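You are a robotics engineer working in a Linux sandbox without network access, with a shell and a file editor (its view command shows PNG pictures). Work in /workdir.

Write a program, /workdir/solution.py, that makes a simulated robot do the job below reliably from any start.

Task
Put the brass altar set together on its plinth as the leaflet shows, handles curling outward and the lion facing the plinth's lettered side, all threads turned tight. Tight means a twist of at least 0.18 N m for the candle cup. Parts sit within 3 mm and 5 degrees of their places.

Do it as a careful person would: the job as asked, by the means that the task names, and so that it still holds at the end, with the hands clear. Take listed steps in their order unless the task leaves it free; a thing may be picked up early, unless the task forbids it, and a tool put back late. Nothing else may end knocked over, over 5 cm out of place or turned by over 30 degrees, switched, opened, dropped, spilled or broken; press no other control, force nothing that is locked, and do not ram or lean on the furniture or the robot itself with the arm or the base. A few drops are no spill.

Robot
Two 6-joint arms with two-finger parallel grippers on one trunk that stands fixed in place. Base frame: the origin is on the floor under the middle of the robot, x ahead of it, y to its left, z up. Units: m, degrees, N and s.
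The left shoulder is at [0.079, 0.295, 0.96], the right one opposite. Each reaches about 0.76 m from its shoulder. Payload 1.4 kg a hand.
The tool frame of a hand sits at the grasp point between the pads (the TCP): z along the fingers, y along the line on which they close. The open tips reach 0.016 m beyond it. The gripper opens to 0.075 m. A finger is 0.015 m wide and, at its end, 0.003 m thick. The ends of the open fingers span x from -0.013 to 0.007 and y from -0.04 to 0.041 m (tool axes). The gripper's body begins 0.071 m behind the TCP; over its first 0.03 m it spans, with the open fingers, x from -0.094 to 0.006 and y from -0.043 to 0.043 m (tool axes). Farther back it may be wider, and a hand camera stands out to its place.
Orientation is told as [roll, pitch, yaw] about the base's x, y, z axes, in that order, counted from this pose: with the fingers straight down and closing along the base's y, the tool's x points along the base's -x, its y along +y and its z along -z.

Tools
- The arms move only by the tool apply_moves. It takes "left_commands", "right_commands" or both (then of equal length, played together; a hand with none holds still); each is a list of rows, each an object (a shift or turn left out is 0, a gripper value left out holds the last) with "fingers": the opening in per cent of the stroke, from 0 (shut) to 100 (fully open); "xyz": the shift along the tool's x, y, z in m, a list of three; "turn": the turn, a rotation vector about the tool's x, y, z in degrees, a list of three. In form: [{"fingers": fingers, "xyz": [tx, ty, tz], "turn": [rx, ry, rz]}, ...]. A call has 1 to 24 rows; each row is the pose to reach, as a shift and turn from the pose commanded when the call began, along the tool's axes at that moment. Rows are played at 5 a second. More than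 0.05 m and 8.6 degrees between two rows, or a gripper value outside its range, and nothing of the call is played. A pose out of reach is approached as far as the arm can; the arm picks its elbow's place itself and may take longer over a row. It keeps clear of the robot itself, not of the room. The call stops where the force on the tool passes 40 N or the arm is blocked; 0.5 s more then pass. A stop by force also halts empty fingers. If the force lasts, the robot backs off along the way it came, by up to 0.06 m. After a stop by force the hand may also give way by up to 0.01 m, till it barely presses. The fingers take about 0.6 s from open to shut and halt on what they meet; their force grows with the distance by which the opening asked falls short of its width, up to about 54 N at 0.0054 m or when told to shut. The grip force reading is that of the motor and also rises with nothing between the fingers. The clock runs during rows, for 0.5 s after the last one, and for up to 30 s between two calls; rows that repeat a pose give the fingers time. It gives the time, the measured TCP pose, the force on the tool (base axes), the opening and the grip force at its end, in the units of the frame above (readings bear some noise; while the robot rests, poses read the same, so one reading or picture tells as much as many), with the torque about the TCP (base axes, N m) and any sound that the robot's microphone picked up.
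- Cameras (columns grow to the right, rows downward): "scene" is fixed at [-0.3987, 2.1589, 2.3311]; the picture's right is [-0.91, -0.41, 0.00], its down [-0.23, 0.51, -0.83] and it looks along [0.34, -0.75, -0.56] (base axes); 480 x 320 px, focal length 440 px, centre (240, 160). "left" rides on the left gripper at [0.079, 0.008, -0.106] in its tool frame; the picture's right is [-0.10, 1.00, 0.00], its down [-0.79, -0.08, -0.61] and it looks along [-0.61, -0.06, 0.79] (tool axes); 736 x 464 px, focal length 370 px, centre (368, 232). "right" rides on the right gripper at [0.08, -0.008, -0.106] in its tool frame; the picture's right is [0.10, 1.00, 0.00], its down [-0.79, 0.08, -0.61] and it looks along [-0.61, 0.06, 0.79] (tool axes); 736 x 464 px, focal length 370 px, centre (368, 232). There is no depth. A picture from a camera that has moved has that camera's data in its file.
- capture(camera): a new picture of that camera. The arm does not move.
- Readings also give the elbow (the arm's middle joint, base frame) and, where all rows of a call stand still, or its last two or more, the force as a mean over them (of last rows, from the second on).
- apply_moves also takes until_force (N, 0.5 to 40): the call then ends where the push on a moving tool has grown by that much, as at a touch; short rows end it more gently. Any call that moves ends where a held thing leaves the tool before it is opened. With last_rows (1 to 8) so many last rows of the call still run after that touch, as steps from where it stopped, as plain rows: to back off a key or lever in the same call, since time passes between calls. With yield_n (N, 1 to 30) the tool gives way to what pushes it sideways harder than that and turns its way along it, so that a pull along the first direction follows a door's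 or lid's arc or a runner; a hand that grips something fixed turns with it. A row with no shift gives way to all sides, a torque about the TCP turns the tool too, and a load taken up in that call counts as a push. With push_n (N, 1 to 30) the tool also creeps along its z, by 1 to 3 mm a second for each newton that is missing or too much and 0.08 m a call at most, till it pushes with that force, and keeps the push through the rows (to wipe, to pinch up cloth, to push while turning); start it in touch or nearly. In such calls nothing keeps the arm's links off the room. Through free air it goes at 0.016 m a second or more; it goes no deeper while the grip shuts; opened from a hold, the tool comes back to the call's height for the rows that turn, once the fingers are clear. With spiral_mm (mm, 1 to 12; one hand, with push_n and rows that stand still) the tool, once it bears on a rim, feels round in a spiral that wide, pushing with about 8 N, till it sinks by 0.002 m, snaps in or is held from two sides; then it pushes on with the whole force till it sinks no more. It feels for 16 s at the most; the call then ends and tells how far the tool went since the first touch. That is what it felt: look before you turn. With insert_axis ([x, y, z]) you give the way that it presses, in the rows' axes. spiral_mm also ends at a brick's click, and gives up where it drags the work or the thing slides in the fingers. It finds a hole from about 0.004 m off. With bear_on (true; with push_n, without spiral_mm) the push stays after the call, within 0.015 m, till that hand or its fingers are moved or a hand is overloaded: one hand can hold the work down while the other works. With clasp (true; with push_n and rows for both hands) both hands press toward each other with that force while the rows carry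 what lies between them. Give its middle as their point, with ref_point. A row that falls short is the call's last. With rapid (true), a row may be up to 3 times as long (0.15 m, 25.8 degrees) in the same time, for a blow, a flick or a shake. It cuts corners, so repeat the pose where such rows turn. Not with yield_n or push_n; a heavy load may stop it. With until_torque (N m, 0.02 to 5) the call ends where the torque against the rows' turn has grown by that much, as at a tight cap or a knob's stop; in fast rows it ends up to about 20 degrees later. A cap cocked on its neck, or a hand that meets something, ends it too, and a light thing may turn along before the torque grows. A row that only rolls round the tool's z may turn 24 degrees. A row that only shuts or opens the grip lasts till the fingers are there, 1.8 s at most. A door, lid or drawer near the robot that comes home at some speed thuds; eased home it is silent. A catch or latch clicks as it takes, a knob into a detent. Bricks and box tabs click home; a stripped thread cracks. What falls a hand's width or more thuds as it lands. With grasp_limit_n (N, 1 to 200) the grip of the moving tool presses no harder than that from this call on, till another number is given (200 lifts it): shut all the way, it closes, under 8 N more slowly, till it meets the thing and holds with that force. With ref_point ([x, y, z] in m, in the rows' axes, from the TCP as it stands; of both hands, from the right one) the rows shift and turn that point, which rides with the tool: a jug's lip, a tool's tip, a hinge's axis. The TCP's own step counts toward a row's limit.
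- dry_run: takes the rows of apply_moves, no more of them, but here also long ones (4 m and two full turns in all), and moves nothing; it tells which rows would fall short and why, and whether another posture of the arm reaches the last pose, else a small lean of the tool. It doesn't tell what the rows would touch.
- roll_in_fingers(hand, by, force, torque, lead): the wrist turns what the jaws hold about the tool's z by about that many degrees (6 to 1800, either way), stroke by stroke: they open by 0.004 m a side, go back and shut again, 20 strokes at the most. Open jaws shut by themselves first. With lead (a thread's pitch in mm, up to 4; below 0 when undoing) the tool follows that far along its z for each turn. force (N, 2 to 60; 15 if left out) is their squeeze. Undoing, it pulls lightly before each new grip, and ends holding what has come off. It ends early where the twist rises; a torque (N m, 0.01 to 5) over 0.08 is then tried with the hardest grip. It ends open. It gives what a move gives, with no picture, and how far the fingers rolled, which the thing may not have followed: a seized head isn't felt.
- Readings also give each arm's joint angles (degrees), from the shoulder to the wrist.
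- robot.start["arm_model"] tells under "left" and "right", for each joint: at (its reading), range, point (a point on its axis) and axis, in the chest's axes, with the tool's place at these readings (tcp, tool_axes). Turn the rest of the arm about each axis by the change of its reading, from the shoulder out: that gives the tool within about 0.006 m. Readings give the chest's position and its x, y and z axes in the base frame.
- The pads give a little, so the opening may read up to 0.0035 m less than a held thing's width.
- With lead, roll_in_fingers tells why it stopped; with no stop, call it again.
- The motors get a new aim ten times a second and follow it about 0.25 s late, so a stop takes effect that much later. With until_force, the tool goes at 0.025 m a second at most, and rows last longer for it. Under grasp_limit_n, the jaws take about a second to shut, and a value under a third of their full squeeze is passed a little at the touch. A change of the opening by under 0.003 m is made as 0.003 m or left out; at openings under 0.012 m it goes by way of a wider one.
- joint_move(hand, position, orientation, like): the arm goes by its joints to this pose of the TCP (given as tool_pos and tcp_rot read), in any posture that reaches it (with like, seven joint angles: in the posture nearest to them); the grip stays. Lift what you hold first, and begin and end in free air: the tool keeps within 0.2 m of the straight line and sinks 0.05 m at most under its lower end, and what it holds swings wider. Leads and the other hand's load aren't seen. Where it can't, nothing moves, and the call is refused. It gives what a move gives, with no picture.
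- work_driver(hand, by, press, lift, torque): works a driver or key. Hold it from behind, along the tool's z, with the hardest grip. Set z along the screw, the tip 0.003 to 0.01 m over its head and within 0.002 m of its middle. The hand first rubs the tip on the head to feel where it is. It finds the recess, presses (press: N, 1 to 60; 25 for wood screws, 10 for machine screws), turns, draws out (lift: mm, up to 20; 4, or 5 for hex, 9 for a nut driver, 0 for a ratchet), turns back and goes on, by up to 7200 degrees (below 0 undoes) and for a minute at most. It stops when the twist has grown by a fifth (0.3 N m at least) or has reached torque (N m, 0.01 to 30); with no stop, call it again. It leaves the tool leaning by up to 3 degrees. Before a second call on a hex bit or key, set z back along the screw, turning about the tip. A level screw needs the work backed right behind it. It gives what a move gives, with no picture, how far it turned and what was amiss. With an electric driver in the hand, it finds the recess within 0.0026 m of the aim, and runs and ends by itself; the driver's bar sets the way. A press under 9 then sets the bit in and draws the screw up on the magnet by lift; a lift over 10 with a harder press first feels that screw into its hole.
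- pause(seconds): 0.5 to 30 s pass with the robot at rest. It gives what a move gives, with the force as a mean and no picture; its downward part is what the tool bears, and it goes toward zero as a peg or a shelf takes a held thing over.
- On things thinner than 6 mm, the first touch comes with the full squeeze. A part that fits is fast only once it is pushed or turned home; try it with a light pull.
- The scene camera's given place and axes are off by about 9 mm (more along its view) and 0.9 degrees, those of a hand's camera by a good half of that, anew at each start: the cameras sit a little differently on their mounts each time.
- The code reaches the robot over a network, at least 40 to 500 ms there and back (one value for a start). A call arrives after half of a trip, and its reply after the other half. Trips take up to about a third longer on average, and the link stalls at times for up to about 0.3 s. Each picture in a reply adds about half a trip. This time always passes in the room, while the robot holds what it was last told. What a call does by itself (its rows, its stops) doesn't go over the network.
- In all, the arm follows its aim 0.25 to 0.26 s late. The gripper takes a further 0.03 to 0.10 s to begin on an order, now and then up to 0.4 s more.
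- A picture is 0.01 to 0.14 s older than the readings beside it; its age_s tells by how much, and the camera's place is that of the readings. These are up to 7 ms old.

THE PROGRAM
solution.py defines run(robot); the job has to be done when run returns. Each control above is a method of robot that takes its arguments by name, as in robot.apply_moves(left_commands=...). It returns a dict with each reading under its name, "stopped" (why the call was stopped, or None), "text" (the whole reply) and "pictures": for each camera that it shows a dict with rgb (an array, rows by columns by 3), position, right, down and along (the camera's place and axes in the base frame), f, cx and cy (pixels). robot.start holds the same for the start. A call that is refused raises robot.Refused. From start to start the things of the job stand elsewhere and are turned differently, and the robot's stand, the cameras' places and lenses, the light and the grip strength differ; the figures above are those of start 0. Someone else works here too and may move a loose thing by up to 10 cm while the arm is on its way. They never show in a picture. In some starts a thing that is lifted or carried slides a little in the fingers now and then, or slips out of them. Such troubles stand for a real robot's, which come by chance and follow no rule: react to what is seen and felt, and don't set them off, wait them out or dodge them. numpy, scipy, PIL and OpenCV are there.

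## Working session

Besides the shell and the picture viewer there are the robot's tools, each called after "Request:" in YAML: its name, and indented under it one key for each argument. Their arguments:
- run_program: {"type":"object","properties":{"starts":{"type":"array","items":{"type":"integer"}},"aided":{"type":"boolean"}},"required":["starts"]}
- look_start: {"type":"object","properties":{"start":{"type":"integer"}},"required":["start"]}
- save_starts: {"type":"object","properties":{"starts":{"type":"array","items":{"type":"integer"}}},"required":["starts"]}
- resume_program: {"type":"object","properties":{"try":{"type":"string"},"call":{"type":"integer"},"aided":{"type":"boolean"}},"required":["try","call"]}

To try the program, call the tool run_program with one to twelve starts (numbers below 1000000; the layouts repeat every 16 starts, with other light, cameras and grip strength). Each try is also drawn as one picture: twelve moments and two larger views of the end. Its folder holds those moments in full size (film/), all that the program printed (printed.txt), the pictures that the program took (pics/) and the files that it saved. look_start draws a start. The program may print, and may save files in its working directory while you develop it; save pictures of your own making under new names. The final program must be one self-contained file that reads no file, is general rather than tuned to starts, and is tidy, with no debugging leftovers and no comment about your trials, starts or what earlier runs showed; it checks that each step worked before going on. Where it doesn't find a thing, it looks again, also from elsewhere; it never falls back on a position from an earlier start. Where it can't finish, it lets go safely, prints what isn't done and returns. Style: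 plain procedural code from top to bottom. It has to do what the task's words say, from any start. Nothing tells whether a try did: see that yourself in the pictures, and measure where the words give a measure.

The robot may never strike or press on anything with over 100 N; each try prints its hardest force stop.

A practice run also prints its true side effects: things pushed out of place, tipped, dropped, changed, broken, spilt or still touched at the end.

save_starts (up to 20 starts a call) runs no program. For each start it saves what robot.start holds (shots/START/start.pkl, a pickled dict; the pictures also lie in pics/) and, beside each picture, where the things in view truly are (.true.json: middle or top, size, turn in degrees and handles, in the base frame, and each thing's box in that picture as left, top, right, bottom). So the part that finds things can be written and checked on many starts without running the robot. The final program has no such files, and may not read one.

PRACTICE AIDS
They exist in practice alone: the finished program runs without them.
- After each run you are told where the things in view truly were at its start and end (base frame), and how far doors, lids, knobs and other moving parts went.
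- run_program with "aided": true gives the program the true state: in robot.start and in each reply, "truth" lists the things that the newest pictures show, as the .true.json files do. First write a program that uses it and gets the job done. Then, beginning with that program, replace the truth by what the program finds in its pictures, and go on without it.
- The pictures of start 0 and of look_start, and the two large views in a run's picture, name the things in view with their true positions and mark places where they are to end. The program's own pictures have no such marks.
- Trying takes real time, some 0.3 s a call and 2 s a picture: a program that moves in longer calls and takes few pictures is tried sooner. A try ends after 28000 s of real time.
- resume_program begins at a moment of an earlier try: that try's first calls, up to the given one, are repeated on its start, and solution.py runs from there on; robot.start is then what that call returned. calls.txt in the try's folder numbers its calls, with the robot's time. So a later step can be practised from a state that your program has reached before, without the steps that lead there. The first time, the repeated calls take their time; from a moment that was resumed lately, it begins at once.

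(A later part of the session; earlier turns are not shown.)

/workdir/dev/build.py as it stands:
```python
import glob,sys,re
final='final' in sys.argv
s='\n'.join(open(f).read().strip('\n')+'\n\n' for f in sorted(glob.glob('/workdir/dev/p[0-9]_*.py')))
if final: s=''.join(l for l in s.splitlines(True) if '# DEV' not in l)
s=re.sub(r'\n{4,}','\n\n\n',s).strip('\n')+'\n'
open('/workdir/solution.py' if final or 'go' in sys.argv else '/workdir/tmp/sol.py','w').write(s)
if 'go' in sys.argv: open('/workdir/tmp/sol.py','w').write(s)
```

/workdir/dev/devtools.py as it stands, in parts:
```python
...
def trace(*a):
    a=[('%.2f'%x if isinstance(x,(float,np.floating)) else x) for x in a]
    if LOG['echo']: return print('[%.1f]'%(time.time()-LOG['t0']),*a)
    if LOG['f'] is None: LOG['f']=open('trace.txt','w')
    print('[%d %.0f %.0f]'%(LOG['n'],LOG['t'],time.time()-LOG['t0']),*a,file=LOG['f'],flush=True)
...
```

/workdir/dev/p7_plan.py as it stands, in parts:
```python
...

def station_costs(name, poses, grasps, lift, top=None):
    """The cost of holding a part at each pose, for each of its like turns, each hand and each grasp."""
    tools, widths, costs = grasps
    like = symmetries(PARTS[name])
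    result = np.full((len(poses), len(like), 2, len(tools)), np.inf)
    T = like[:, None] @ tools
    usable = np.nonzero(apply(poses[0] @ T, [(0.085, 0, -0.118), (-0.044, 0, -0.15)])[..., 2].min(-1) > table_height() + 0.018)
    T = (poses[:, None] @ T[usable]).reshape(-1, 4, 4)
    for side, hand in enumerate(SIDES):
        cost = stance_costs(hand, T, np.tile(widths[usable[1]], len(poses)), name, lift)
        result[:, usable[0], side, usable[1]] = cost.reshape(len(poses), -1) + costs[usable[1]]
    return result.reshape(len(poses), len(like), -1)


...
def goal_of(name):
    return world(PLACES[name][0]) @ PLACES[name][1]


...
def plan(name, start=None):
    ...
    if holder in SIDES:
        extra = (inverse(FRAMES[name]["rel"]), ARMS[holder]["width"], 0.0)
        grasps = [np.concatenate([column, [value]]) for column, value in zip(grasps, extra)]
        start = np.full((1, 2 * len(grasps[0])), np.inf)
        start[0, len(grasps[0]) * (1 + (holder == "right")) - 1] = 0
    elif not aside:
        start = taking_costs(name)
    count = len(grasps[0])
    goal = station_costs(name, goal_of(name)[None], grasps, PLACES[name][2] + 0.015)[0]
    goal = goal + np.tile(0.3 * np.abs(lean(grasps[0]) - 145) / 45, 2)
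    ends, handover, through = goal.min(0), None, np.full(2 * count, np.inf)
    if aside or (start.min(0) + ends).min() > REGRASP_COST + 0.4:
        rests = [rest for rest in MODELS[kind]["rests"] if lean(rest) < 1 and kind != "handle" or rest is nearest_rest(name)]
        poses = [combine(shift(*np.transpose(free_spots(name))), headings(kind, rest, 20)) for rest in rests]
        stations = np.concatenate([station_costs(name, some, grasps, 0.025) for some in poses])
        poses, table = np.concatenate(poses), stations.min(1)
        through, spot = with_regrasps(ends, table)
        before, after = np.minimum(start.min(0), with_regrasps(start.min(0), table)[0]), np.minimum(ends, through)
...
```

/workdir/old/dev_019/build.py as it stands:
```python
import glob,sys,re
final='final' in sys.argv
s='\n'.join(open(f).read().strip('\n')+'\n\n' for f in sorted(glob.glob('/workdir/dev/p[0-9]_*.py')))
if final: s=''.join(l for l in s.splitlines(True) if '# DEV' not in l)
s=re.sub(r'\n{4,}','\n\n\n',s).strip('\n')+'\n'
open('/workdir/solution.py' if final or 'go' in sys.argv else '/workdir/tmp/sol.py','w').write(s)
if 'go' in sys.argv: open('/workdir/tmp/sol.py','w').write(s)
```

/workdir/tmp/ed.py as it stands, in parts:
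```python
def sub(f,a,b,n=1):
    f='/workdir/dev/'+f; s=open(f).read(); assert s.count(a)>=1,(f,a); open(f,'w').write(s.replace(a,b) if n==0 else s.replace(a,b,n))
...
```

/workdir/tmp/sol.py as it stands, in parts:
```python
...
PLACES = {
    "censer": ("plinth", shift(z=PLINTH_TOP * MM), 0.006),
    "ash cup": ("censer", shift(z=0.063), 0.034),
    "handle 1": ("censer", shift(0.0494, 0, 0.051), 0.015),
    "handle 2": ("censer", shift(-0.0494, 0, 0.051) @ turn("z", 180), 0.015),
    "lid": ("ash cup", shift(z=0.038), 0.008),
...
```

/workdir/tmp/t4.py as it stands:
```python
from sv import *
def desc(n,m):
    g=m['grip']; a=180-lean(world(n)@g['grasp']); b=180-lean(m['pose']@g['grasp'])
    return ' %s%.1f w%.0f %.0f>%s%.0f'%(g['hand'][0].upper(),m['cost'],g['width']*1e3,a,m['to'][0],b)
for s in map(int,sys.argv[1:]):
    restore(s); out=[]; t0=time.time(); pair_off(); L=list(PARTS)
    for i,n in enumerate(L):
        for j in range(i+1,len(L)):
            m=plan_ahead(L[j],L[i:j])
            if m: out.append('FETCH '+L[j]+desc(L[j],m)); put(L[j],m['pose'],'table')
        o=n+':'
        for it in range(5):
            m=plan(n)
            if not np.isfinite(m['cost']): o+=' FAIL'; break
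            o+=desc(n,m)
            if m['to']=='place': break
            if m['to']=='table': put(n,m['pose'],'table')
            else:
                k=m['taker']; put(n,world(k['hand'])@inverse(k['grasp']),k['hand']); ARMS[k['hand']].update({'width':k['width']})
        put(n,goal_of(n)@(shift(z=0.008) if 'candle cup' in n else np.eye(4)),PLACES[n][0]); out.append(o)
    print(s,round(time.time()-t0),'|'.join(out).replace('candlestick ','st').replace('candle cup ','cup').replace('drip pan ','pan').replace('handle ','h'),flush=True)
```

View /workdir/tmp/m.png

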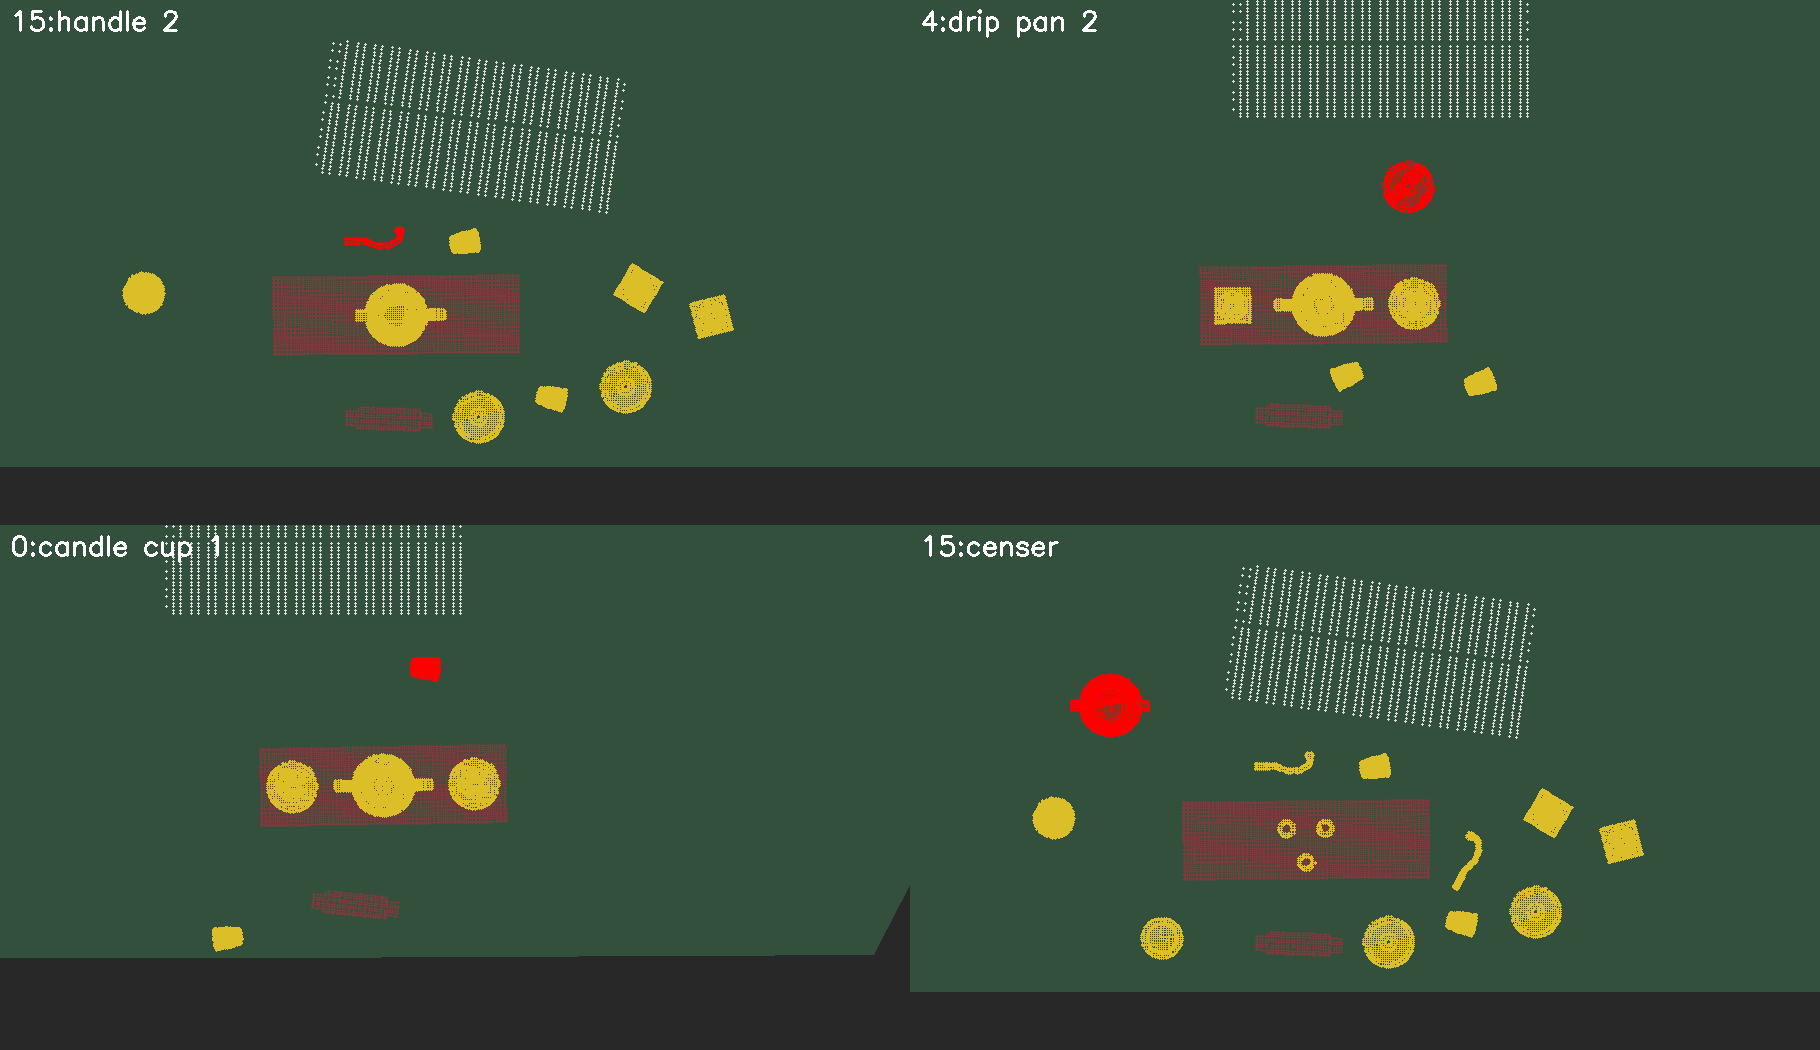

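```bash
cd /workdir; cat tmp/ed.py; python3 - <<'E'
import sys; sys.path.insert(0,'tmp')
from ed import *
sub('p7_plan.py',"""    goal = station_costs(name, goal_of(name)[None], grasps, PLACES[name][2] + 0.015)[0]
""","""    narrow = (grasps[0], grasps[1] - 0.003 * (grasps[1] < 0.012), grasps[2])
    goal = station_costs(name, goal_of(name)[None], narrow, PLACES[name][2] + 0.015)[0]
""")
sub('p7_plan.py',"def station_costs(name, poses, grasps, lift, top=None):","def station_costs(name, poses, grasps, lift):")
E
(python3 tmp/t4.py 2 5 > tmp/o1.txt 2>&1 &  sleep 2; python3 tmp/t4.py 11 12 > tmp/o2.txt 2>&1; wait); cat tmp/o1.txt tmp/o2.txt; python3 dev/build.py go; free -m
```

```text
def sub(f,a,b,n=1):
    f='/workdir/dev/'+f; s=open(f).read(); assert s.count(a)>=1,(f,a); open(f,'w').write(s.replace(a,b) if n==0 else s.replace(a,b,n))
def cut(f,a,b,new):
    """replace from the start of a up to the start of b"""
    f='/workdir/dev/'+f; s=open(f).read(); i=s.index(a); j=s.index(b,i+1) if b else len(s); open(f,'w').write(s[:i]+new+s[j:])
2 17 censer: L0.0 w57 40>p40|ash cup: L0.5 w58 50>p50|h1: L2.1 w8 20>o54 R0.1 w14 1>p50|h2: R2.1 w8 30>o61 L0.1 w14 8>p40|lid: L0.0 w20 40>p40|st1: R0.7 w25 60>p60|st2: R1.2 w24 70>p70|pan1: R0.3 w24 36>p35|pan2: R0.6 w24 51>p50|cup1: R0.3 w30 29>p50|cup2: L1.3 w30 26>p80
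5 50 censer: L0.0 w57 40>p40|ash cup: L0.2 w58 35>p35|h1: L2.2 w8 20>o58 R0.2 w14 3>p60|h2: R2.1 w8 20>o33 L0.2 w14 3>p40|lid: L0.1 w20 30>p30|st1: R0.7 w25 60>p60|st2: L1.1 w24 60>p60|pan1: R0.3 w24 35>p35|pan2: R1.5 w24 1>t0 L0.3 w24 35>p35|cup1: R0.2 w30 39>p40|cup2: R1.4 w30 55>t25 L0.0 w30 35>p35
11 21 censer: L1.0 w57 59>t60 L0.0 w57 40>p40|ash cup: L0.2 w58 35>p35|h1: R2.1 w8 1>o20 L0.1 w14 3>p30|h2: L2.3 w10 20>p70|lid: L0.5 w58 30>p30|st1: R0.5 w25 40>p40|st2: L0.7 w25 60>p60|pan1: R0.3 w24 36>p35|pan2: L0.3 w24 40>p40|cup1: L0.3 w30 44>p35|cup2: L0.2 w30 39>p40
12 21 censer: L0.0 w57 40>p40|ash cup: L0.2 w58 35>p35|h1: L2.0 w8 1>o46 R0.1 w14 3>p40|h2: L2.0 w9 9>p80|lid: L1.1 w20 40>t40 R0.1 w20 50>p50|st1: R0.1 w16 40>p40|st2: R0.7 w25 60>p60|pan1: L0.3 w24 35>p35|pan2: R0.7 w24 51>p50|cup1: R0.3 w30 19>p60|cup2: L0.6 w30 26>p60
               total        used        free      shared  buff/cache   available
Mem:            3984         337        3464          13         408        3647
Swap:              0           0           0
```

Request:
run_program:
  starts: [18,28,21,27]

```text
start 18: the program crashed; ended at 974 s after 1004 calls; force stops 0; side effects: brass ear is still touched; picture: runs/026_start18/film.png
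truly, at the start (base frame, m): wooden plinth middle [0.528, 0.021, 0.757], turned -90.0 degrees; brass censer middle [0.597, 0.304, 0.788], turned -102.0 degrees; copper ash cup middle [0.698, 0.071, 0.763], turned 158.0 degrees; lion lid middle [0.486, 0.383, 0.771], turned -107.0 degrees; curled handle middle [0.368, 0.083, 0.747], turned 157.0 degrees; brass candlestick middle [0.662, -0.047, 0.806], turned 53.0 degrees; drip pan middle [0.579, -0.316, 0.748], turned -99.0 degrees; curled handle middle [0.402, -0.097, 0.747], turned -102.0 degrees; brass candlestick middle [0.723, -0.246, 0.806], turned -12.0 degrees; drip pan middle [0.469, -0.306, 0.748], turned -19.0 degrees; candle cup middle [0.465, 0.241, 0.755], turned 86.0 degrees; candle cup middle [0.476, -0.206, 0.755], turned 34.0 degrees
truly, at the end (base frame, m): wooden plinth middle [0.528, 0.021, 0.757], turned -90.0 degrees; brass censer middle [0.518, -0.013, 0.82], turned -53.0 degrees; copper ash cup middle [0.519, -0.028, 0.854], turned -168.0 degrees; lion lid middle [0.486, 0.383, 0.771], turned -107.0 degrees; curled handle middle [0.368, 0.083, 0.747], turned 157.0 degrees; brass candlestick middle [0.662, -0.047, 0.806], turned 53.0 degrees; drip pan middle [0.579, -0.316, 0.748], turned -99.0 degrees; curled handle middle [0.528, -0.034, 0.886], turned -90.0 degrees; brass candlestick middle [0.723, -0.246, 0.806], turned -12.0 degrees; drip pan middle [0.469, -0.306, 0.748], turned -19.0 degrees; candle cup middle [0.465, 0.241, 0.755], turned 86.0 degrees; candle cup middle [0.476, -0.206, 0.755], turned 34.0 degrees; leaflet middle [0.881, 0.09, 0.873], turned -99.0 degrees
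Setback: the handle 1 does not go into its place
Setback: the handle 1 does not go into its place
Setback: the censer is not where it should be
Setback: no free way for the left arm
Setback: no free way for the left arm
Setback: no free way for the left arm
Setback: no free way for the left arm
Setback: no free way for the left arm
Setback: no free way for the left arm
Setback: no free way for the left arm
Setback: no free way for the left arm
Setback: no free way for the left arm
Traceback (most recent call last):
  File "solution.py", line 2145, in run
    park(hand)
    ~~~~^^^^^^
  File "solution.py", line 1005, in park
    travel(hand, rest)
    ~~~~~~^^^^^^^^^^^^
  File "solution.py", line 995, in travel
    raise Setback("no free way for the %s arm" % hand)
<run_path>.Setback: no free way for the left arm

start 28: the program ran to its end; ended at 1179 s after 789 calls; force stops 0; side effects: none; picture: runs/026_start28/film.png
truly, at the start (base frame, m): wooden plinth middle [0.466, 0.085, 0.757], turned -90.0 degrees; brass censer middle [0.553, 0.438, 0.788], turned 51.0 degrees; copper ash cup middle [0.354, 0.301, 0.763], turned -13.0 degrees; lion lid middle [0.612, 0.31, 0.771], turned 89.0 degrees; curled handle middle [0.27, 0.301, 0.747], turned 2.0 degrees; brass candlestick middle [0.578, -0.273, 0.806], turned -6.0 degrees; drip pan middle [0.33, -0.191, 0.748], turned -48.0 degrees; curled handle middle [0.336, 0.43, 0.747], turned 46.0 degrees; brass candlestick middle [0.318, -0.288, 0.806], turned 174.0 degrees; drip pan middle [0.583, -0.157, 0.748], turned 83.0 degrees; candle cup middle [0.613, 0.153, 0.755], turned -95.0 degrees; candle cup middle [0.331, -0.044, 0.755], turned -79.0 degrees
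truly, at the end (base frame, m): wooden plinth middle [0.467, 0.085, 0.757], turned -90.0 degrees; brass censer middle [0.467, 0.085, 0.815], turned -90.0 degrees; copper ash cup middle [0.468, 0.085, 0.853], turned 16.0 degrees; lion lid middle [0.469, 0.085, 0.899], turned -90.0 degrees; curled handle middle [0.467, 0.028, 0.86], turned -90.0 degrees; brass candlestick middle [0.467, 0.215, 0.832], turned -2.0 degrees; drip pan middle [0.467, -0.045, 0.879], turned -68.0 degrees; curled handle middle [0.467, 0.139, 0.86], turned 88.0 degrees; brass candlestick middle [0.467, -0.045, 0.832], turned -2.0 degrees; drip pan middle [0.467, 0.215, 0.879], turned 110.0 degrees; candle cup middle [0.467, 0.215, 0.905], turned 142.0 degrees; candle cup middle [0.467, -0.045, 0.905], turned -129.0 degrees
The altar set is put together.

start 21: the program ran to its end; ended at 1517 s after 784 calls; force stops 0; side effects: none; picture: runs/026_start21/film.png
truly, at the start (base frame, m): wooden plinth middle [0.533, 0.098, 0.757], turned -89.0 degrees; brass censer middle [0.532, 0.377, 0.788], turned -17.0 degrees; copper ash cup middle [0.43, 0.523, 0.763], turned 133.0 degrees; lion lid middle [0.412, 0.359, 0.771], turned -166.0 degrees; curled handle middle [0.409, -0.027, 0.747], turned 59.0 degrees; brass candlestick middle [0.697, -0.05, 0.806], turned 10.0 degrees; drip pan middle [0.388, -0.275, 0.748], turned -180.0 degrees; curled handle middle [0.412, 0.06, 0.747], turned 98.0 degrees; brass candlestick middle [0.708, 0.078, 0.806], turned -117.0 degrees; drip pan middle [0.534, -0.261, 0.748], turned -10.0 degrees; candle cup middle [0.654, -0.134, 0.755], turned 77.0 degrees; candle cup middle [0.56, -0.372, 0.755], turned 62.0 degrees
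truly, at the end (base frame, m): wooden plinth middle [0.533, 0.098, 0.757], turned -90.0 degrees; brass censer middle [0.533, 0.098, 0.815], turned -90.0 degrees; copper ash cup middle [0.534, 0.099, 0.853], turned 119.0 degrees; lion lid middle [0.535, 0.099, 0.899], turned -90.0 degrees; curled handle middle [0.533, 0.044, 0.86], turned -90.0 degrees; brass candlestick middle [0.534, -0.032, 0.832], turned -1.0 degrees; drip pan middle [0.534, -0.032, 0.879], turned 144.0 degrees; curled handle middle [0.533, 0.153, 0.86], turned 90.0 degrees; brass candlestick middle [0.532, 0.228, 0.832], turned -91.0 degrees; drip pan middle [0.533, 0.228, 0.879], turned 54.0 degrees; candle cup middle [0.532, 0.228, 0.905], turned -23.0 degrees; candle cup middle [0.534, -0.032, 0.905], turned -156.0 degrees
The altar set is put together.

start 27: the program ran to its end; ended at 1373 s after 826 calls; force stops 0; side effects: none; picture: runs/026_start27/film.png
truly, at the start (base frame, m): wooden plinth middle [0.478, 0.179, 0.757], turned -85.0 degrees; brass censer middle [0.664, 0.507, 0.788], turned 155.0 degrees; copper ash cup middle [0.339, 0.346, 0.763], turned 91.0 degrees; lion lid middle [0.507, 0.465, 0.771], turned -171.0 degrees; curled handle middle [0.331, 0.033, 0.747], turned -131.0 degrees; brass candlestick middle [0.6, -0.128, 0.806], turned 10.0 degrees; drip pan middle [0.653, 0.156, 0.748], turned 173.0 degrees; curled handle middle [0.362, 0.434, 0.747], turned -153.0 degrees; brass candlestick middle [0.638, -0.269, 0.806], turned 48.0 degrees; drip pan middle [0.441, -0.222, 0.748], turned 22.0 degrees; candle cup middle [0.321, 0.286, 0.755], turned 54.0 degrees; candle cup middle [0.495, -0.104, 0.755], turned 4.0 degrees
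truly, at the end (base frame, m): wooden plinth middle [0.478, 0.179, 0.757], turned -85.0 degrees; brass censer middle [0.478, 0.179, 0.815], turned -84.0 degrees; copper ash cup middle [0.478, 0.178, 0.853], turned -8.0 degrees; lion lid middle [0.478, 0.178, 0.899], turned -84.0 degrees; curled handle middle [0.484, 0.124, 0.86], turned -84.0 degrees; brass candlestick middle [0.466, 0.309, 0.832], turned 4.0 degrees; drip pan middle [0.467, 0.308, 0.879], turned -111.0 degrees; curled handle middle [0.472, 0.233, 0.86], turned 96.0 degrees; brass candlestick middle [0.489, 0.05, 0.832], turned 94.0 degrees; drip pan middle [0.49, 0.049, 0.879], turned 2.0 degrees; candle cup middle [0.466, 0.309, 0.905], turned 101.0 degrees; candle cup middle [0.489, 0.05, 0.905], turned -157.0 degrees
Setback: the censer is not where it should be
The altar set is put together.
```

```bash
cd /workdir; cat > tmp/tr.sh <<'E'
grep -v -e '  see' -e '  lower' -e '  try' -e sight -e '  lock' -e CK -e 'grasp error' -e closed -e watch -e stroke -e twist /workdir/runs/$1*/trace.txt | cut -c1-${2:-150}
E
bash tmp/tr.sh 026_start18; for s in 28 21 27; do echo == $s; bash tmp/tr.sh 026_start$s | grep -e 'seated?' -e MOVE -e SETB -e SCREWED -e PLACED| cut -c1-90; done
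```

```text
[28 30 44] plinth 5 [  0.97 684.     0.93   0.74 612.     0.81]
[28 30 46] leaflet 0.67 [0.89 0.1 ] -12.00
[28 30 47] block 0.77 [0.4  0.05] -96.00
[28 30 90] calibrated 12 [-0.92  0.02  0.06  8.15 -0.92  0.66] [-0.23  0.02 -0.01 -0.64 -0.69  2.3 ] [0.94 0.9  0.97 0.91 0.96 0.96 0.91 0.96 0.98 0.9
[28 30 119] calibrated 12 [-0.92  0.03  0.06  8.15 -0.92  0.67] [-0.23  0.02 -0.02 -0.64 -0.69  2.3 ] [0.94 0.9  0.97 0.91 0.97 0.96 0.9  0.96 0.98 0.
[28 30 138] calibrated 12 [-0.92  0.02  0.06  8.15 -0.92  0.67] [-0.23  0.02 -0.02 -0.63 -0.7   2.3 ] [0.94 0.9  0.97 0.91 0.96 0.95 0.91 0.96 0.98 0.
[28 30 139] leaflet 0.70 [0.89 0.1 ] -8.00
[28 30 140] block 0.80 [0.4  0.04] -92.00
[28 30 144] MOVE censer left place 0.03 57.00 39.81 40.00
[63 100 212] seated? [ 0.65 -0.52 -0.16] 0.63
[68 105 219] PLACED censer [0.87 0.25]
[68 105 220] MOVE ash cup left place 0.52 58.00 50.14 50.00
[114 158 290] seated? [ 0.42 -0.16  0.12] 0.16
[119 163 298] PLACED ash cup [0.25 0.05]
[119 163 302] MOVE handle 1 left other hand 2.13 8.00 19.60 54.16
[147 211 362] MOVE handle 1 right place 0.18 14.00 54.84 49.68
[230 291 476] seated? [-1.38  0.73 31.45] 0.99
[310 357 569] seated? [ 0.93 -0.94 36.64] 1.13
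[390 422 657] seated? [-0.66 -0.15 33.89] 0.81
[470 486 739] seated? [ 0.15 -2.1  81.51] 0.54
[550 550 812] seated? [ -1.92  -4.18 106.57] 1.25
[553 552 818] MOVE handle 1 right place 0.15 14.00 59.22 47.65
[636 628 913] seated? [-1.91 -0.22 92.71] 0.41
[716 692 1003] seated? [-0.62  1.54 86.53] 0.46
[796 759 1095] seated? [-0.26  2.52 34.42] 1.05
[876 826 1191] seated? [-0.89  3.54 36.43] 1.63
[956 893 1307] seated? [ 1.7  18.05 57.72] 5.46
[959 896 1314] MOVE handle 1 right place 0.15 14.00 95.79 48.17
[986 932 1380] seated? [ 1.61 -0.39 15.99] 1.16
== 28
[28 32 156] MOVE censer left place 0.03 57.00 39.80 40.00
[65 105 236] seated? [ 0.69 -0.87 -0.01] 0.25
[70 110 244] PLACED censer [0.87 0.17]
[70 110 245] MOVE ash cup left place 0.18 58.00 35.02 35.00
[113 160 317] seated? [ 1.04 -0.14  0.53] 1.28
[118 166 326] PLACED ash cup [0.48 0.4 ]
[118 166 330] MOVE handle 1 left other hand 2.03 8.00 1.11 46.23
[148 210 379] MOVE handle 1 right place 0.05 14.00 48.08 40.24
[175 243 441] seated? [-0.19 -0.06  0.83] 0.22
[180 247 450] PLACED handle 1 [2.35 2.31]
[180 247 453] MOVE handle 2 left place 1.94 9.00 9.48 80.28
[219 300 527] seated? [-0.29  0.96  0.73] 1.02
[224 304 535] PLACED handle 2 [1.03 0.92]
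[224 304 542] MOVE lid left table 1.10 20.00 39.93 40.00
[260 356 601] MOVE lid right place 0.10 20.00 50.00 50.03
[295 406 672] seated? [ 1.11 -0.88  0.05] 0.96
[300 411 681] PLACED lid [1.61 0.57]
[300 411 682] MOVE candlestick 1 right place 0.08 15.60 40.17 40.00
[341 476 770] seated? [0.41 0.71 1.2 ] 1.04
[346 480 779] PLACED candlestick 1 [0.79 0.14]
[346 480 779] MOVE candlestick 2 right place 0.70 25.00 60.27 60.00
[388 549 860] seated? [0.36 0.07 1.24] 1.24
[393 553 871] PLACED candlestick 2 [0.74 0.87]
[393 553 872] MOVE drip pan 1 left place 0.28 23.80 35.34 35.00
[441 619 958] seated? [ 0.69 -0.67 -0.95] 0.50
[446 625 969] PLACED drip pan 1 [1.15 0.14]
[446 625 970] MOVE drip pan 2 right place 0.71 23.80 50.31 50.00
[492 678 1047] seated? [0.93 0.37 2.79] 0.50
[520 701 1090] seated? [ 1.12  0.73 -0.12] 0.86
[525 705 1099] PLACED drip pan 2 [0.75 0.46]
[525 705 1101] MOVE candle cup 1 right place 0.27 29.50 19.13 60.00
[560 755 1182] seated? [ 0.96 -0.03 -0.17] 0.59
[565 760 1197] PLACED candle cup 1 [0.93 0.14]
[639 918 1441] SCREWED candle cup 1 True 0.19
[639 918 1441] MOVE candle cup 2 left place 0.55 29.50 18.66 75.05
[676 972 1533] seated? [-0.69 -0.29  0.12] 0.26
[681 977 1545] PLACED candle cup 2 [1.05 0.31]
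[761 1126 1785] SCREWED candle cup 2 True 0.31
== 21
[28 43 185] MOVE censer left place 0.03 57.00 39.77 40.00
[64 126 264] seated? [ 1.11 -0.1   0.64] 1.74
[69 132 272] PLACED censer [0.58 0.26]
[69 132 273] MOVE ash cup left place 0.18 58.00 35.19 35.00
[112 201 357] seated? [ 0.76  0.1  -0.18] 0.31
[117 207 367] PLACED ash cup [0.63 0.28]
[117 207 371] MOVE handle 1 left other hand 2.18 8.00 20.29 57.84
[146 262 437] MOVE handle 1 right place 0.20 14.00 57.83 60.20
[173 309 513] seated? [0.01 0.18 0.7 ] 0.72
[178 316 527] PLACED handle 1 [0.89 0.46]
[178 316 530] MOVE handle 2 right other hand 2.14 8.00 20.20 33.15
[207 375 596] MOVE handle 2 left place 0.16 14.00 80.29 39.80
[237 428 680] seated? [-0.6  -0.22  0.98] 0.53
[242 435 690] PLACED handle 2 [1.3  0.73]
[242 435 691] MOVE lid left place 0.10 20.00 30.00 29.83
[283 504 768] seated? [0.98 0.16 0.81] 0.22
[288 511 780] PLACED lid [1.14 0.42]
[288 511 781] MOVE candlestick 1 right place 0.68 25.00 60.26 60.00
[326 584 867] seated? [-0.59 -0.85  2.17] 2.64
[331 591 882] PLACED candlestick 1 [0.65 0.67]
[331 591 882] MOVE candlestick 2 left place 1.15 24.00 70.00 70.00
[371 668 983] seated? [-0.42 -0.01  0.45] 0.50
[376 675 994] PLACED candlestick 2 [0.52 0.54]
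[376 675 995] MOVE drip pan 1 right place 0.27 23.80 34.63 35.00
[418 741 1087] seated? [ 1.42  0.16 -0.65] 0.43
[423 748 1099] PLACED drip pan 1 [0.71 0.46]
[423 748 1102] MOVE drip pan 2 right table 1.49 23.80 0.12 0.00
[455 800 1160] MOVE drip pan 2 left place 0.27 23.80 35.00 35.00
[499 872 1265] seated? [ 1.15 -0.7  -0.98] 1.16
[504 879 1281] PLACED drip pan 2 [1.34 0.44]
[504 879 1282] MOVE candle cup 1 right place 0.17 29.50 38.94 39.76
[544 956 1375] seated? [-0.63  0.08 -0.73] 1.22
[549 962 1386] PLACED candle cup 1 [0.97 0.55]
[613 1129 1639] SCREWED candle cup 1 True 0.04
[613 1129 1671] MOVE candle cup 2 right table 1.35 29.50 54.43 25.00
[645 1206 1740] MOVE candle cup 2 left place 0.00 29.50 35.00 34.78
[682 1273 1826] seated? [-0.06 -0.02 -0.54] 0.32
[687 1280 1842] PLACED candle cup 2 [0.84 0.35]
[756 1457 2107] SCREWED candle cup 2 True 0.14
== 27
[28 38 156] MOVE censer left table 1.04 57.00 59.31 60.00
[62 113 233] MOVE censer left table 1.04 57.00 50.00 50.00
[87 164 287] MOVE censer left place 0.04 57.00 40.00 39.96
[124 214 349] seated? [ 0.09 -0.2  -0.35] 0.06
[129 220 357] PLACED censer [0.44 0.36]
[129 220 358] MOVE ash cup left place 0.19 58.00 35.08 34.90
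[173 276 434] seated? [ 0.9  -0.06  0.15] 1.11
[178 281 442] PLACED ash cup [0.26 0.76]
[178 281 446] MOVE handle 1 right other hand 2.08 8.00 1.19 20.35
[211 335 509] MOVE handle 1 left place 0.20 14.00 71.38 29.87
[240 374 587] seated? [ 0.18 -0.79  0.76] 1.03
[245 379 597] PLACED handle 1 [0.64 1.13]
[245 379 601] MOVE handle 2 left place 2.35 10.00 19.79 69.87
[286 447 693] seated? [1.15 0.31 1.81] 2.05
[291 452 706] PLACED handle 2 [1.92 2.56]
[291 452 706] MOVE lid left place 0.53 58.00 30.03 30.05
[330 520 791] seated? [ 1.08 -0.31  3.73] 1.16
[352 545 831] seated? [-0.63 -0.95  2.17] 0.54
[357 550 844] PLACED lid [0.51 0.42]
[357 550 845] MOVE candlestick 1 right place 0.53 25.00 40.00 39.96
[392 606 913] seated? [ 0.58 -0.38  0.6 ] 0.37
[397 612 924] PLACED candlestick 1 [0.87 0.3 ]
[397 612 924] MOVE candlestick 2 left place 0.68 25.00 59.94 59.91
[436 685 1023] seated? [0.39 0.36 1.34] 1.13
[441 691 1033] PLACED candlestick 2 [1.07 0.38]
[441 691 1034] MOVE drip pan 1 right place 0.28 23.80 35.00 34.94
[484 751 1126] seated? [ 1.09  0.38 -0.65] 0.39
[489 757 1137] PLACED drip pan 1 [0.31 0.4 ]
[489 757 1138] MOVE drip pan 2 left place 0.34 23.80 39.95 39.94
[535 825 1227] seated? [ 0.78 -0.17 -0.74] 0.85
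[540 830 1238] PLACED drip pan 2 [0.86 0.41]
[540 830 1239] MOVE candle cup 1 left place 0.30 29.50 44.37 34.94
[576 890 1324] seated? [0.23 0.17 0.5 ] 0.61
[581 897 1339] PLACED candle cup 1 [0.78 0.78]
[651 1066 1596] SCREWED candle cup 1 True 0.42
[651 1066 1597] MOVE candle cup 2 left place 0.18 29.50 44.32 34.99
[685 1124 1683] seated? [ 2.6  -3.39  6.5 ] 0.54
[706 1146 1725] seated? [-0.5  -0.4   0.32] 0.25
[711 1152 1735] PLACED candle cup 2 [0.95 0.38]
[798 1317 1992] SCREWED candle cup 2 True 0.39
```

```bash
cd /workdir; sed -n '/^\[147 /,/^\[232 /p' runs/026_start18/trace.txt | cut -c1-150 | head -70; sed -n '150,200p' runs/026_start18/calls.log | cut -c1-150
```

```text
[147 211 362]   see [1.42 1.41] censer 0.87/155 ash cup 0.90/56 handle 1 0.75/131 plinth 0.96/72 rings 0.69/36 [-0.08  0.43 -0.09 -0.11  0.14 -0.58] [
[147 211 362] CK handle 1
[147 211 362] MOVE handle 1 right place 0.18 14.00 54.84 49.68
[149 221 375]   watch 0.84 0.21 [-0.87  0.14  0.47] 0.02
[153 228 392]   see [1.43 1.44 1.45 1.43] censer 0.58/335 ash cup 0.95/99 handle 2 0.96/66 candlestick 2 0.74/43 candle cup 1 0.88/21 handle 1 0.95/11
[157 234 402]   see [1.44] censer 0.55/331 ash cup 0.96/98 handle 2 0.96/66 candlestick 2 0.76/43 candle cup 1 0.88/21 handle 1 0.96/109 plinth 0.95/1
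[157 234 402]   lower [-0.3   0.57 30.24] 0.00 1.06 [-2.0, -0.5, -1.2]
[158 236 404]   lower [-0.01 -0.11 30.53] 3.79 1.18 [-1.0, -1.2, -0.6]
[159 237 405]   lower [-0.01 -0.01 30.43] 5.29 1.18 [-0.8, -0.5, -1.3]
[160 238 405]   lower [-0.01 -0.01 30.43] 6.15 1.18 [-2.4, -0.3, -0.3]
[161 238 406]   lower [-0.01 -0.01 30.43] 6.57 1.18 [-0.7, -1.3, -0.7]
[162 239 407]   lower [-0.08 -0.02 30.43] 6.79 1.17 [-1.6, -1.0, -0.9]
[163 240 408]   lower [-0.08 -0.02 30.43] 6.89 1.17 [-1.0, 0.0, -0.9]
[164 241 409]   lower [-0.08 -0.02 30.43] 6.95 1.17 [-0.6, -0.5, -0.1]
[165 242 410]   lower [-0.08 -0.02 30.33] 6.87 1.17 [-1.4, -0.9, -0.3]
[166 242 411]   lower [-0.08 -0.02 30.33] 6.94 1.17 [-1.1, -0.2, -0.5]
[167 243 412]   lower [-0.08 -0.02 30.33] 6.97 1.17 [-0.2, 0.1, -1.0]
[168 244 413]   lower [-0.08 -0.02 30.33] 6.98 1.17 [-1.0, 0.0, 0.1]
[169 245 414]   lower [-0.08 -0.02 30.33] 6.99 1.17 [-1.0, 0.3, 0.4]
[170 246 415]   lower [-0.08 -0.02 30.33] 7.00 1.17 [-0.4, -1.0, -0.7]
[171 246 416]   lower [-0.08 -0.02 30.33] 7.00 1.17 [0.3, -1.1, -0.1]
[172 247 417]   lower [-0.08 -0.02 30.33] 7.00 1.17 [-0.2, -0.4, -0.8]
[173 248 418]   lower [-0.08 -0.02 30.23] 6.90 1.17 [0.3, 0.1, -0.1]
[174 249 419]   lower [-0.08  0.08 30.23] 6.95 1.17 [-0.2, -0.4, -0.5]
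[175 250 420]   lower [-0.08  0.08 30.23] 6.97 1.17 [0.3, 0.7, 0.3]
[176 250 421]   lower [-0.18  0.08 30.13] 6.89 1.17 [0.1, -0.4, -1.1]
[177 251 422]   lower [-0.18  0.08 30.13] 6.94 1.17 [0.0, 0.5, -0.1]
[178 252 423]   lower [-0.18  0.08 30.13] 6.97 1.17 [0.7, 0.9, -1.1]
[179 253 424]   lower [-0.18  0.08 30.03] 6.89 1.17 [-0.4, 0.1, 0.4]
[180 253 425]   lower [-0.18  0.08 30.03] 6.94 1.17 [-0.3, 0.1, 1.1]
[181 254 426]   lower [-0.18  0.08 30.03] 6.97 1.18 [1.6, 0.1, -0.1]
[182 255 427]   lower [-0.18  0.08 30.03] 6.99 1.18 [0.8, -0.3, -0.4]
[183 256 428]   lower [-0.49  0.09 29.63] 6.59 1.18 [0.3, -0.2, 0.1]
[184 256 429]   lower [-0.49  0.09 29.63] 6.80 1.18 [-0.1, 0.0, -0.8]
[185 257 430]   lower [-0.56  0.08 29.63] 6.90 1.17 [0.4, 0.0, 0.4]
[186 258 431]   lower [-0.56  0.08 29.63] 6.95 1.17 [-0.9, -0.6, -1.1]
[187 259 432]   lower [-0.56  0.08 29.63] 6.97 1.17 [-0.3, 0.1, -0.5]
[188 260 433]   lower [-0.56  0.08 29.53] 6.89 1.17 [-0.1, -0.1, -0.6]
[189 260 434]   lower [-0.56  0.08 29.53] 6.94 1.17 [0.5, 0.2, -0.5]
[190 261 435]   lower [-0.56  0.08 29.53] 6.97 1.17 [-0.3, -0.3, -1.0]
[191 262 436]   lower [-0.56  0.08 29.53] 6.99 1.17 [0.0, -0.9, -0.4]
[192 263 437]   lower [-0.56  0.08 29.53] 6.99 1.17 [0.3, -0.7, -0.6]
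[193 264 438]   lower [-0.56  0.08 29.53] 7.00 1.17 [0.1, -0.9, -0.9]
[194 264 439]   lower [-0.56  0.08 29.53] 7.00 1.17 [0.3, 0.9, -0.2]
[195 265 440]   lower [-0.56  0.08 29.43] 6.90 1.17 [-1.0, -0.3, -0.8]
[196 266 441]   lower [-0.56  0.08 29.43] 6.95 1.17 [-0.8, -0.3, 0.2]
[197 267 442]   lower [-0.56  0.08 29.43] 6.97 1.17 [1.2, 0.0, -1.0]
[198 268 443]   lower [-0.56  0.08 29.43] 6.99 1.17 [0.3, -0.1, -0.6]
[199 268 444]   lower [-0.56  0.08 29.43] 6.99 1.17 [0.1, -0.7, -1.1]
[200 269 445]   lower [-0.66  0.08 29.43] 7.00 1.17 [0.1, -0.4, -0.6]
[201 270 446]   lower [-0.66  0.08 29.43] 7.00 1.17 [0.1, -1.1, -1.2]
[202 271 448]   lower [-0.56  0.08 29.43] 7.00 1.17 [-0.5, 0.5, -0.2]
[203 272 449]   lower [-0.56  0.08 29.43] 7.00 1.17 [-0.8, 0.5, -0.2]
[204 272 450]   lower [-0.56  0.08 29.43] 7.00 1.17 [0.3, 0.5, -0.7]
[205 273 451]   lower [-0.56  0.08 29.43] 7.00 1.17 [0.0, -1.3, -0.8]
[206 274 452]   lower [-0.66  0.08 29.33] 6.90 1.17 [0.6, 0.4, -0.6]
[207 275 453]   lower [-0.66  0.08 29.33] 6.95 1.17 [-0.5, -0.3, -0.5]
[208 276 454]   lower [-0.66  0.08 29.33] 6.98 1.17 [0.7, -1.0, -0.5]
[209 276 455]   lower [-0.66  0.08 29.33] 6.99 1.17 [-0.3, 0.0, -0.7]
[210 277 456]   lower [-0.66  0.08 29.33] 6.99 1.17 [-0.3, -0.4, -0.5]
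[211 278 457]   lower [-0.66  0.19 29.34] 7.00 1.27 [0.1, 0.1, -1.5]
[212 279 458]   lower [-0.66  0.29 29.34] 7.00 1.27 [-1.5, 0.2, -0.8]
[213 279 459]   lower [-0.66  0.29 29.34] 7.00 1.27 [-0.7, -0.1, -0.3]
[214 280 459]   lower [-0.66  0.29 29.34] 7.00 1.27 [0.2, 0.7, -0.6]
[215 281 460]   lower [-0.66  0.29 29.34] 7.00 1.27 [0.4, 0.1, -0.3]
[216 282 461]   lower [-0.66  0.29 29.34] 7.00 1.27 [1.1, 0.7, -0.8]
[217 283 462]   lower [-0.66  0.29 29.34] 7.00 1.27 [-0.2, 0.5, -0.1]
[218 283 463]   lower [-0.66  0.29 29.34] 7.00 1.27 [-0.1, 0.1, 0.1]
[219 284 464]   lower [-0.66  0.29 29.34] 7.00 1.27 [0.1, 0.2, -0.6]
[220 285 465]   lower [-0.66  0.29 29.34] 7.00 1.27 [0.0, -0.4, -0.2]
195 right 1 [-1.0, -0.3, -0.8] [-0.02, -0.01, 0.0] [20.9, 50.1, 0.0, 55.4, 52.5, 45.5, -62.0] 0.0135 
196 right 1 [-0.8, -0.3, 0.2] [-0.03, -0.04, -0.02] [20.9, 50.1, 0.0, 55.4, 52.5, 45.5, -62.0] 0.0135 
197 right 1 [1.2, 0.0, -1.0] [-0.01, 0.04, -0.05] [20.9, 50.1, 0.0, 55.4, 52.5, 45.5, -62.0] 0.0135 
198 right 1 [0.3, -0.1, -0.6] [-0.01, 0.0, -0.02] [20.9, 50.1, 0.0, 55.4, 52.5, 45.5, -62.0] 0.0135 
199 right 1 [0.1, -0.7, -1.1] [-0.02, 0.01, 0.01] [20.9, 50.1, 0.0, 55.4, 52.5, 45.5, -62.0] 0.0135 
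200 right 1 [0.1, -0.4, -0.6] [-0.05, -0.02, -0.01] [20.9, 50.1, 0.0, 55.4, 52.5, 45.5, -62.0] 0.0135 
201 right 1 [0.1, -1.1, -1.2] [-0.02, -0.01, 0.0] [20.9, 50.1, 0.0, 55.4, 52.5, 45.5, -62.0] 0.0135 
202 right 1 [-0.5, 0.5, -0.2] [-0.06, -0.02, 0.03] [20.9, 50.1, 0.0, 55.4, 52.5, 45.5, -62.0] 0.0135 
203 right 1 [-0.8, 0.5, -0.2] [0.0, 0.01, -0.01] [20.9, 50.1, 0.0, 55.4, 52.5, 45.5, -62.0] 0.0135 
204 right 1 [0.3, 0.5, -0.7] [-0.01, -0.03, -0.01] [20.9, 50.1, 0.0, 55.4, 52.5, 45.5, -62.0] 0.0135 
205 right 1 [0.0, -1.3, -0.8] [-0.02, -0.02, 0.04] [20.9, 50.2, 0.0, 55.4, 52.5, 45.5, -62.0] 0.0135 
206 right 1 [0.6, 0.4, -0.6] [0.0, 0.01, 0.0] [20.9, 50.2, 0.0, 55.4, 52.5, 45.5, -62.0] 0.0135 
207 right 1 [-0.5, -0.3, -0.5] [-0.02, 0.01, 0.01] [20.9, 50.2, 0.0, 55.4, 52.5, 45.5, -62.0] 0.0135 
208 right 1 [0.7, -1.0, -0.5] [-0.01, 0.04, 0.0] [20.9, 50.2, 0.0, 55.4, 52.5, 45.5, -62.0] 0.0135 
209 right 1 [-0.3, 0.0, -0.7] [-0.05, 0.0, -0.02] [20.9, 50.2, 0.0, 55.4, 52.5, 45.5, -62.0] 0.0135 
210 right 1 [-0.3, -0.4, -0.5] [-0.03, 0.02, -0.03] [20.9, 50.2, 0.0, 55.4, 52.5, 45.5, -62.0] 0.0135 
211 right 1 [0.1, 0.1, -1.5] [-0.04, 0.04, -0.01] [20.9, 50.2, 0.0, 55.4, 52.5, 45.5, -62.0] 0.0135 
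212 right 1 [-1.5, 0.2, -0.8] [0.0, 0.0, -0.02] [20.9, 50.2, 0.0, 55.4, 52.5, 45.5, -62.0] 0.0135 
213 right 1 [-0.7, -0.1, -0.3] [0.0, 0.03, -0.01] [20.9, 50.2, 0.0, 55.4, 52.5, 45.5, -62.0] 0.0135 
214 right 1 [0.2, 0.7, -0.6] [0.02, 0.0, 0.04] [20.9, 50.2, 0.0, 55.4, 52.5, 45.5, -62.0] 0.0135 
215 right 1 [0.4, 0.1, -0.3] [-0.02, -0.01, 0.02] [20.9, 50.2, 0.0, 55.4, 52.5, 45.5, -62.0] 0.0135 
216 right 1 [1.1, 0.7, -0.8] [-0.03, 0.04, 0.01] [20.9, 50.2, 0.0, 55.4, 52.5, 45.5, -62.0] 0.0135 
217 right 1 [-0.2, 0.5, -0.1] [-0.02, -0.01, -0.03] [20.9, 50.2, 0.0, 55.4, 52.5, 45.5, -62.0] 0.0135 
218 right 1 [-0.1, 0.1, 0.1] [0.0, 0.01, -0.01] [20.9, 50.2, 0.0, 55.4, 52.5, 45.5, -62.0] 0.0135 
219 right 1 [0.1, 0.2, -0.6] [-0.02, -0.03, -0.04] [20.9, 50.2, 0.0, 55.4, 52.5, 45.5, -62.0] 0.0135 
220 right 1 [0.0, -0.4, -0.2] [-0.01, 0.01, -0.03] [20.9, 50.2, 0.0, 55.4, 52.5, 45.5, -62.0] 0.0135 
221 right 1 [0.0, 0.3, -0.5] [-0.02, -0.02, 0.0] [20.9, 50.2, 0.0, 55.4, 52.4, 45.5, -62.0] 0.0135 
222 right 1 [0.1, 0.1, -1.2] [-0.03, 0.03, 0.02] [20.9, 50.2, 0.0, 55.4, 52.4, 45.5, -62.0] 0.0135 
223 right 1 [-0.5, -0.4, -0.7] [-0.09, 0.02, 0.04] [20.9, 50.2, 0.0, 55.4, 52.4, 45.5, -62.0] 0.0135 
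224 right 1 [-0.7, 0.0, -1.3] [-0.02, -0.01, 0.02] [20.9, 50.2, 0.0, 55.4, 52.4, 45.5, -62.0] 0.0135 
225 right 1 [0.1, 0.2, -0.8] [-0.03, -0.01, 0.0] [20.9, 50.2, 0.0, 55.4, 52.4, 45.5, -62.0] 0.0135 
226 right 1 [0.0, -1.0, -0.2] [-0.03, -0.01, -0.01] [20.9, 50.2, 0.0, 55.4, 52.4, 45.5, -62.0] 0.0135 
227 right 1 [-0.2, -0.5, -0.5] [0.0, 0.0, 0.0] [20.9, 50.2, 0.0, 55.4, 52.4, 45.5, -62.0] 0.0135 
228 right 1 [-0.6, 0.5, -1.5] [-0.03, -0.02, -0.04] [20.6, 50.1, 0.0, 54.8, 53.2, 45.5, -62.1] 0.0135 
231 right 2 [-3.2, -0.5, -1.7] [-0.07, -0.05, 0.01] [14.2, 45.6, 0.0, 50.5, 57.6, 32.1, -59.9] 0.0135 
234 right 10 [-3.8, -1.3, -0.9] [0.02, -0.01, -0.01] [19.3, 50.0, 0.0, 50.8, 56.3, 41.5, -61.8] 0.0135 
235 right 4 [0.7, 0.4, 0.5] [0.02, 0.02, 0.02] [20.4, 51.0, 0.0, 52.0, 55.6, 44.4, -62.8] 0.0135 
238 right 1 [4.7, 1.0, -0.7] [0.03, 0.03, 0.03] [20.6, 50.8, 0.0, 53.4, 54.4, 44.8, -62.8] 0.0135 
239 right 1 [3.3, -0.4, -0.8] [-0.01, 0.0, 0.0] [20.6, 50.8, 0.0, 53.4, 54.4, 44.8, -62.8] 0.0135 
240 right 1 [2.4, 0.8, -0.8] [0.01, 0.04, -0.04] [20.6, 50.8, 0.0, 53.4, 54.3, 44.8, -62.8] 0.0135 
241 right 1 [2.3, 0.3, -1.5] [-0.01, 0.04, 0.02] [20.6, 50.8, 0.0, 53.4, 54.3, 44.8, -62.8] 0.0135 
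242 right 1 [3.1, 0.6, 0.3] [-0.03, 0.04, 0.02] [20.6, 50.8, 0.0, 53.4, 54.3, 44.8, -62.8] 0.0135 
243 right 1 [2.2, 0.8, -0.1] [-0.03, 0.03, 0.05] [20.6, 50.8, 0.0, 53.4, 54.3, 44.8, -62.8] 0.0135 
244 right 1 [3.2, 0.6, -0.7] [0.01, 0.01, 0.0] [20.6, 50.8, 0.0, 53.4, 54.3, 44.8, -62.8] 0.0135 
245 right 1 [2.1, -0.4, -0.8] [0.03, -0.01, -0.01] [20.6, 50.8, 0.0, 53.4, 54.3, 44.8, -62.8] 0.0135 
246 right 1 [1.9, 0.7, -0.5] [-0.02, 0.01, 0.06] [20.6, 50.8, 0.0, 53.4, 54.3, 44.8, -62.8] 0.0135 
247 right 1 [3.5, 0.5, -0.6] [0.0, 0.05, 0.02] [20.6, 50.7, 0.0, 53.4, 54.3, 44.8, -62.8] 0.0135 
248 right 1 [1.6, 0.7, -1.2] [0.01, 0.02, 0.01] [20.6, 50.7, 0.0, 53.5, 54.3, 44.8, -62.8] 0.0135 
249 right 1 [1.6, 0.3, -1.3] [0.04, 0.04, 0.02] [20.6, 50.7, 0.0, 53.5, 54.3, 44.8, -62.8] 0.0135 
250 right 1 [2.4, 0.9, -1.0] [0.01, 0.03, 0.0] [20.6, 50.7, 0.0, 53.5, 54.3, 44.8, -62.8] 0.0135 
251 right 1 [2.4, 0.1, -1.1] [0.03, 0.08, 0.02] [20.6, 50.7, 0.0, 53.5, 54.3, 44.8, -62.8] 0.0135 
```

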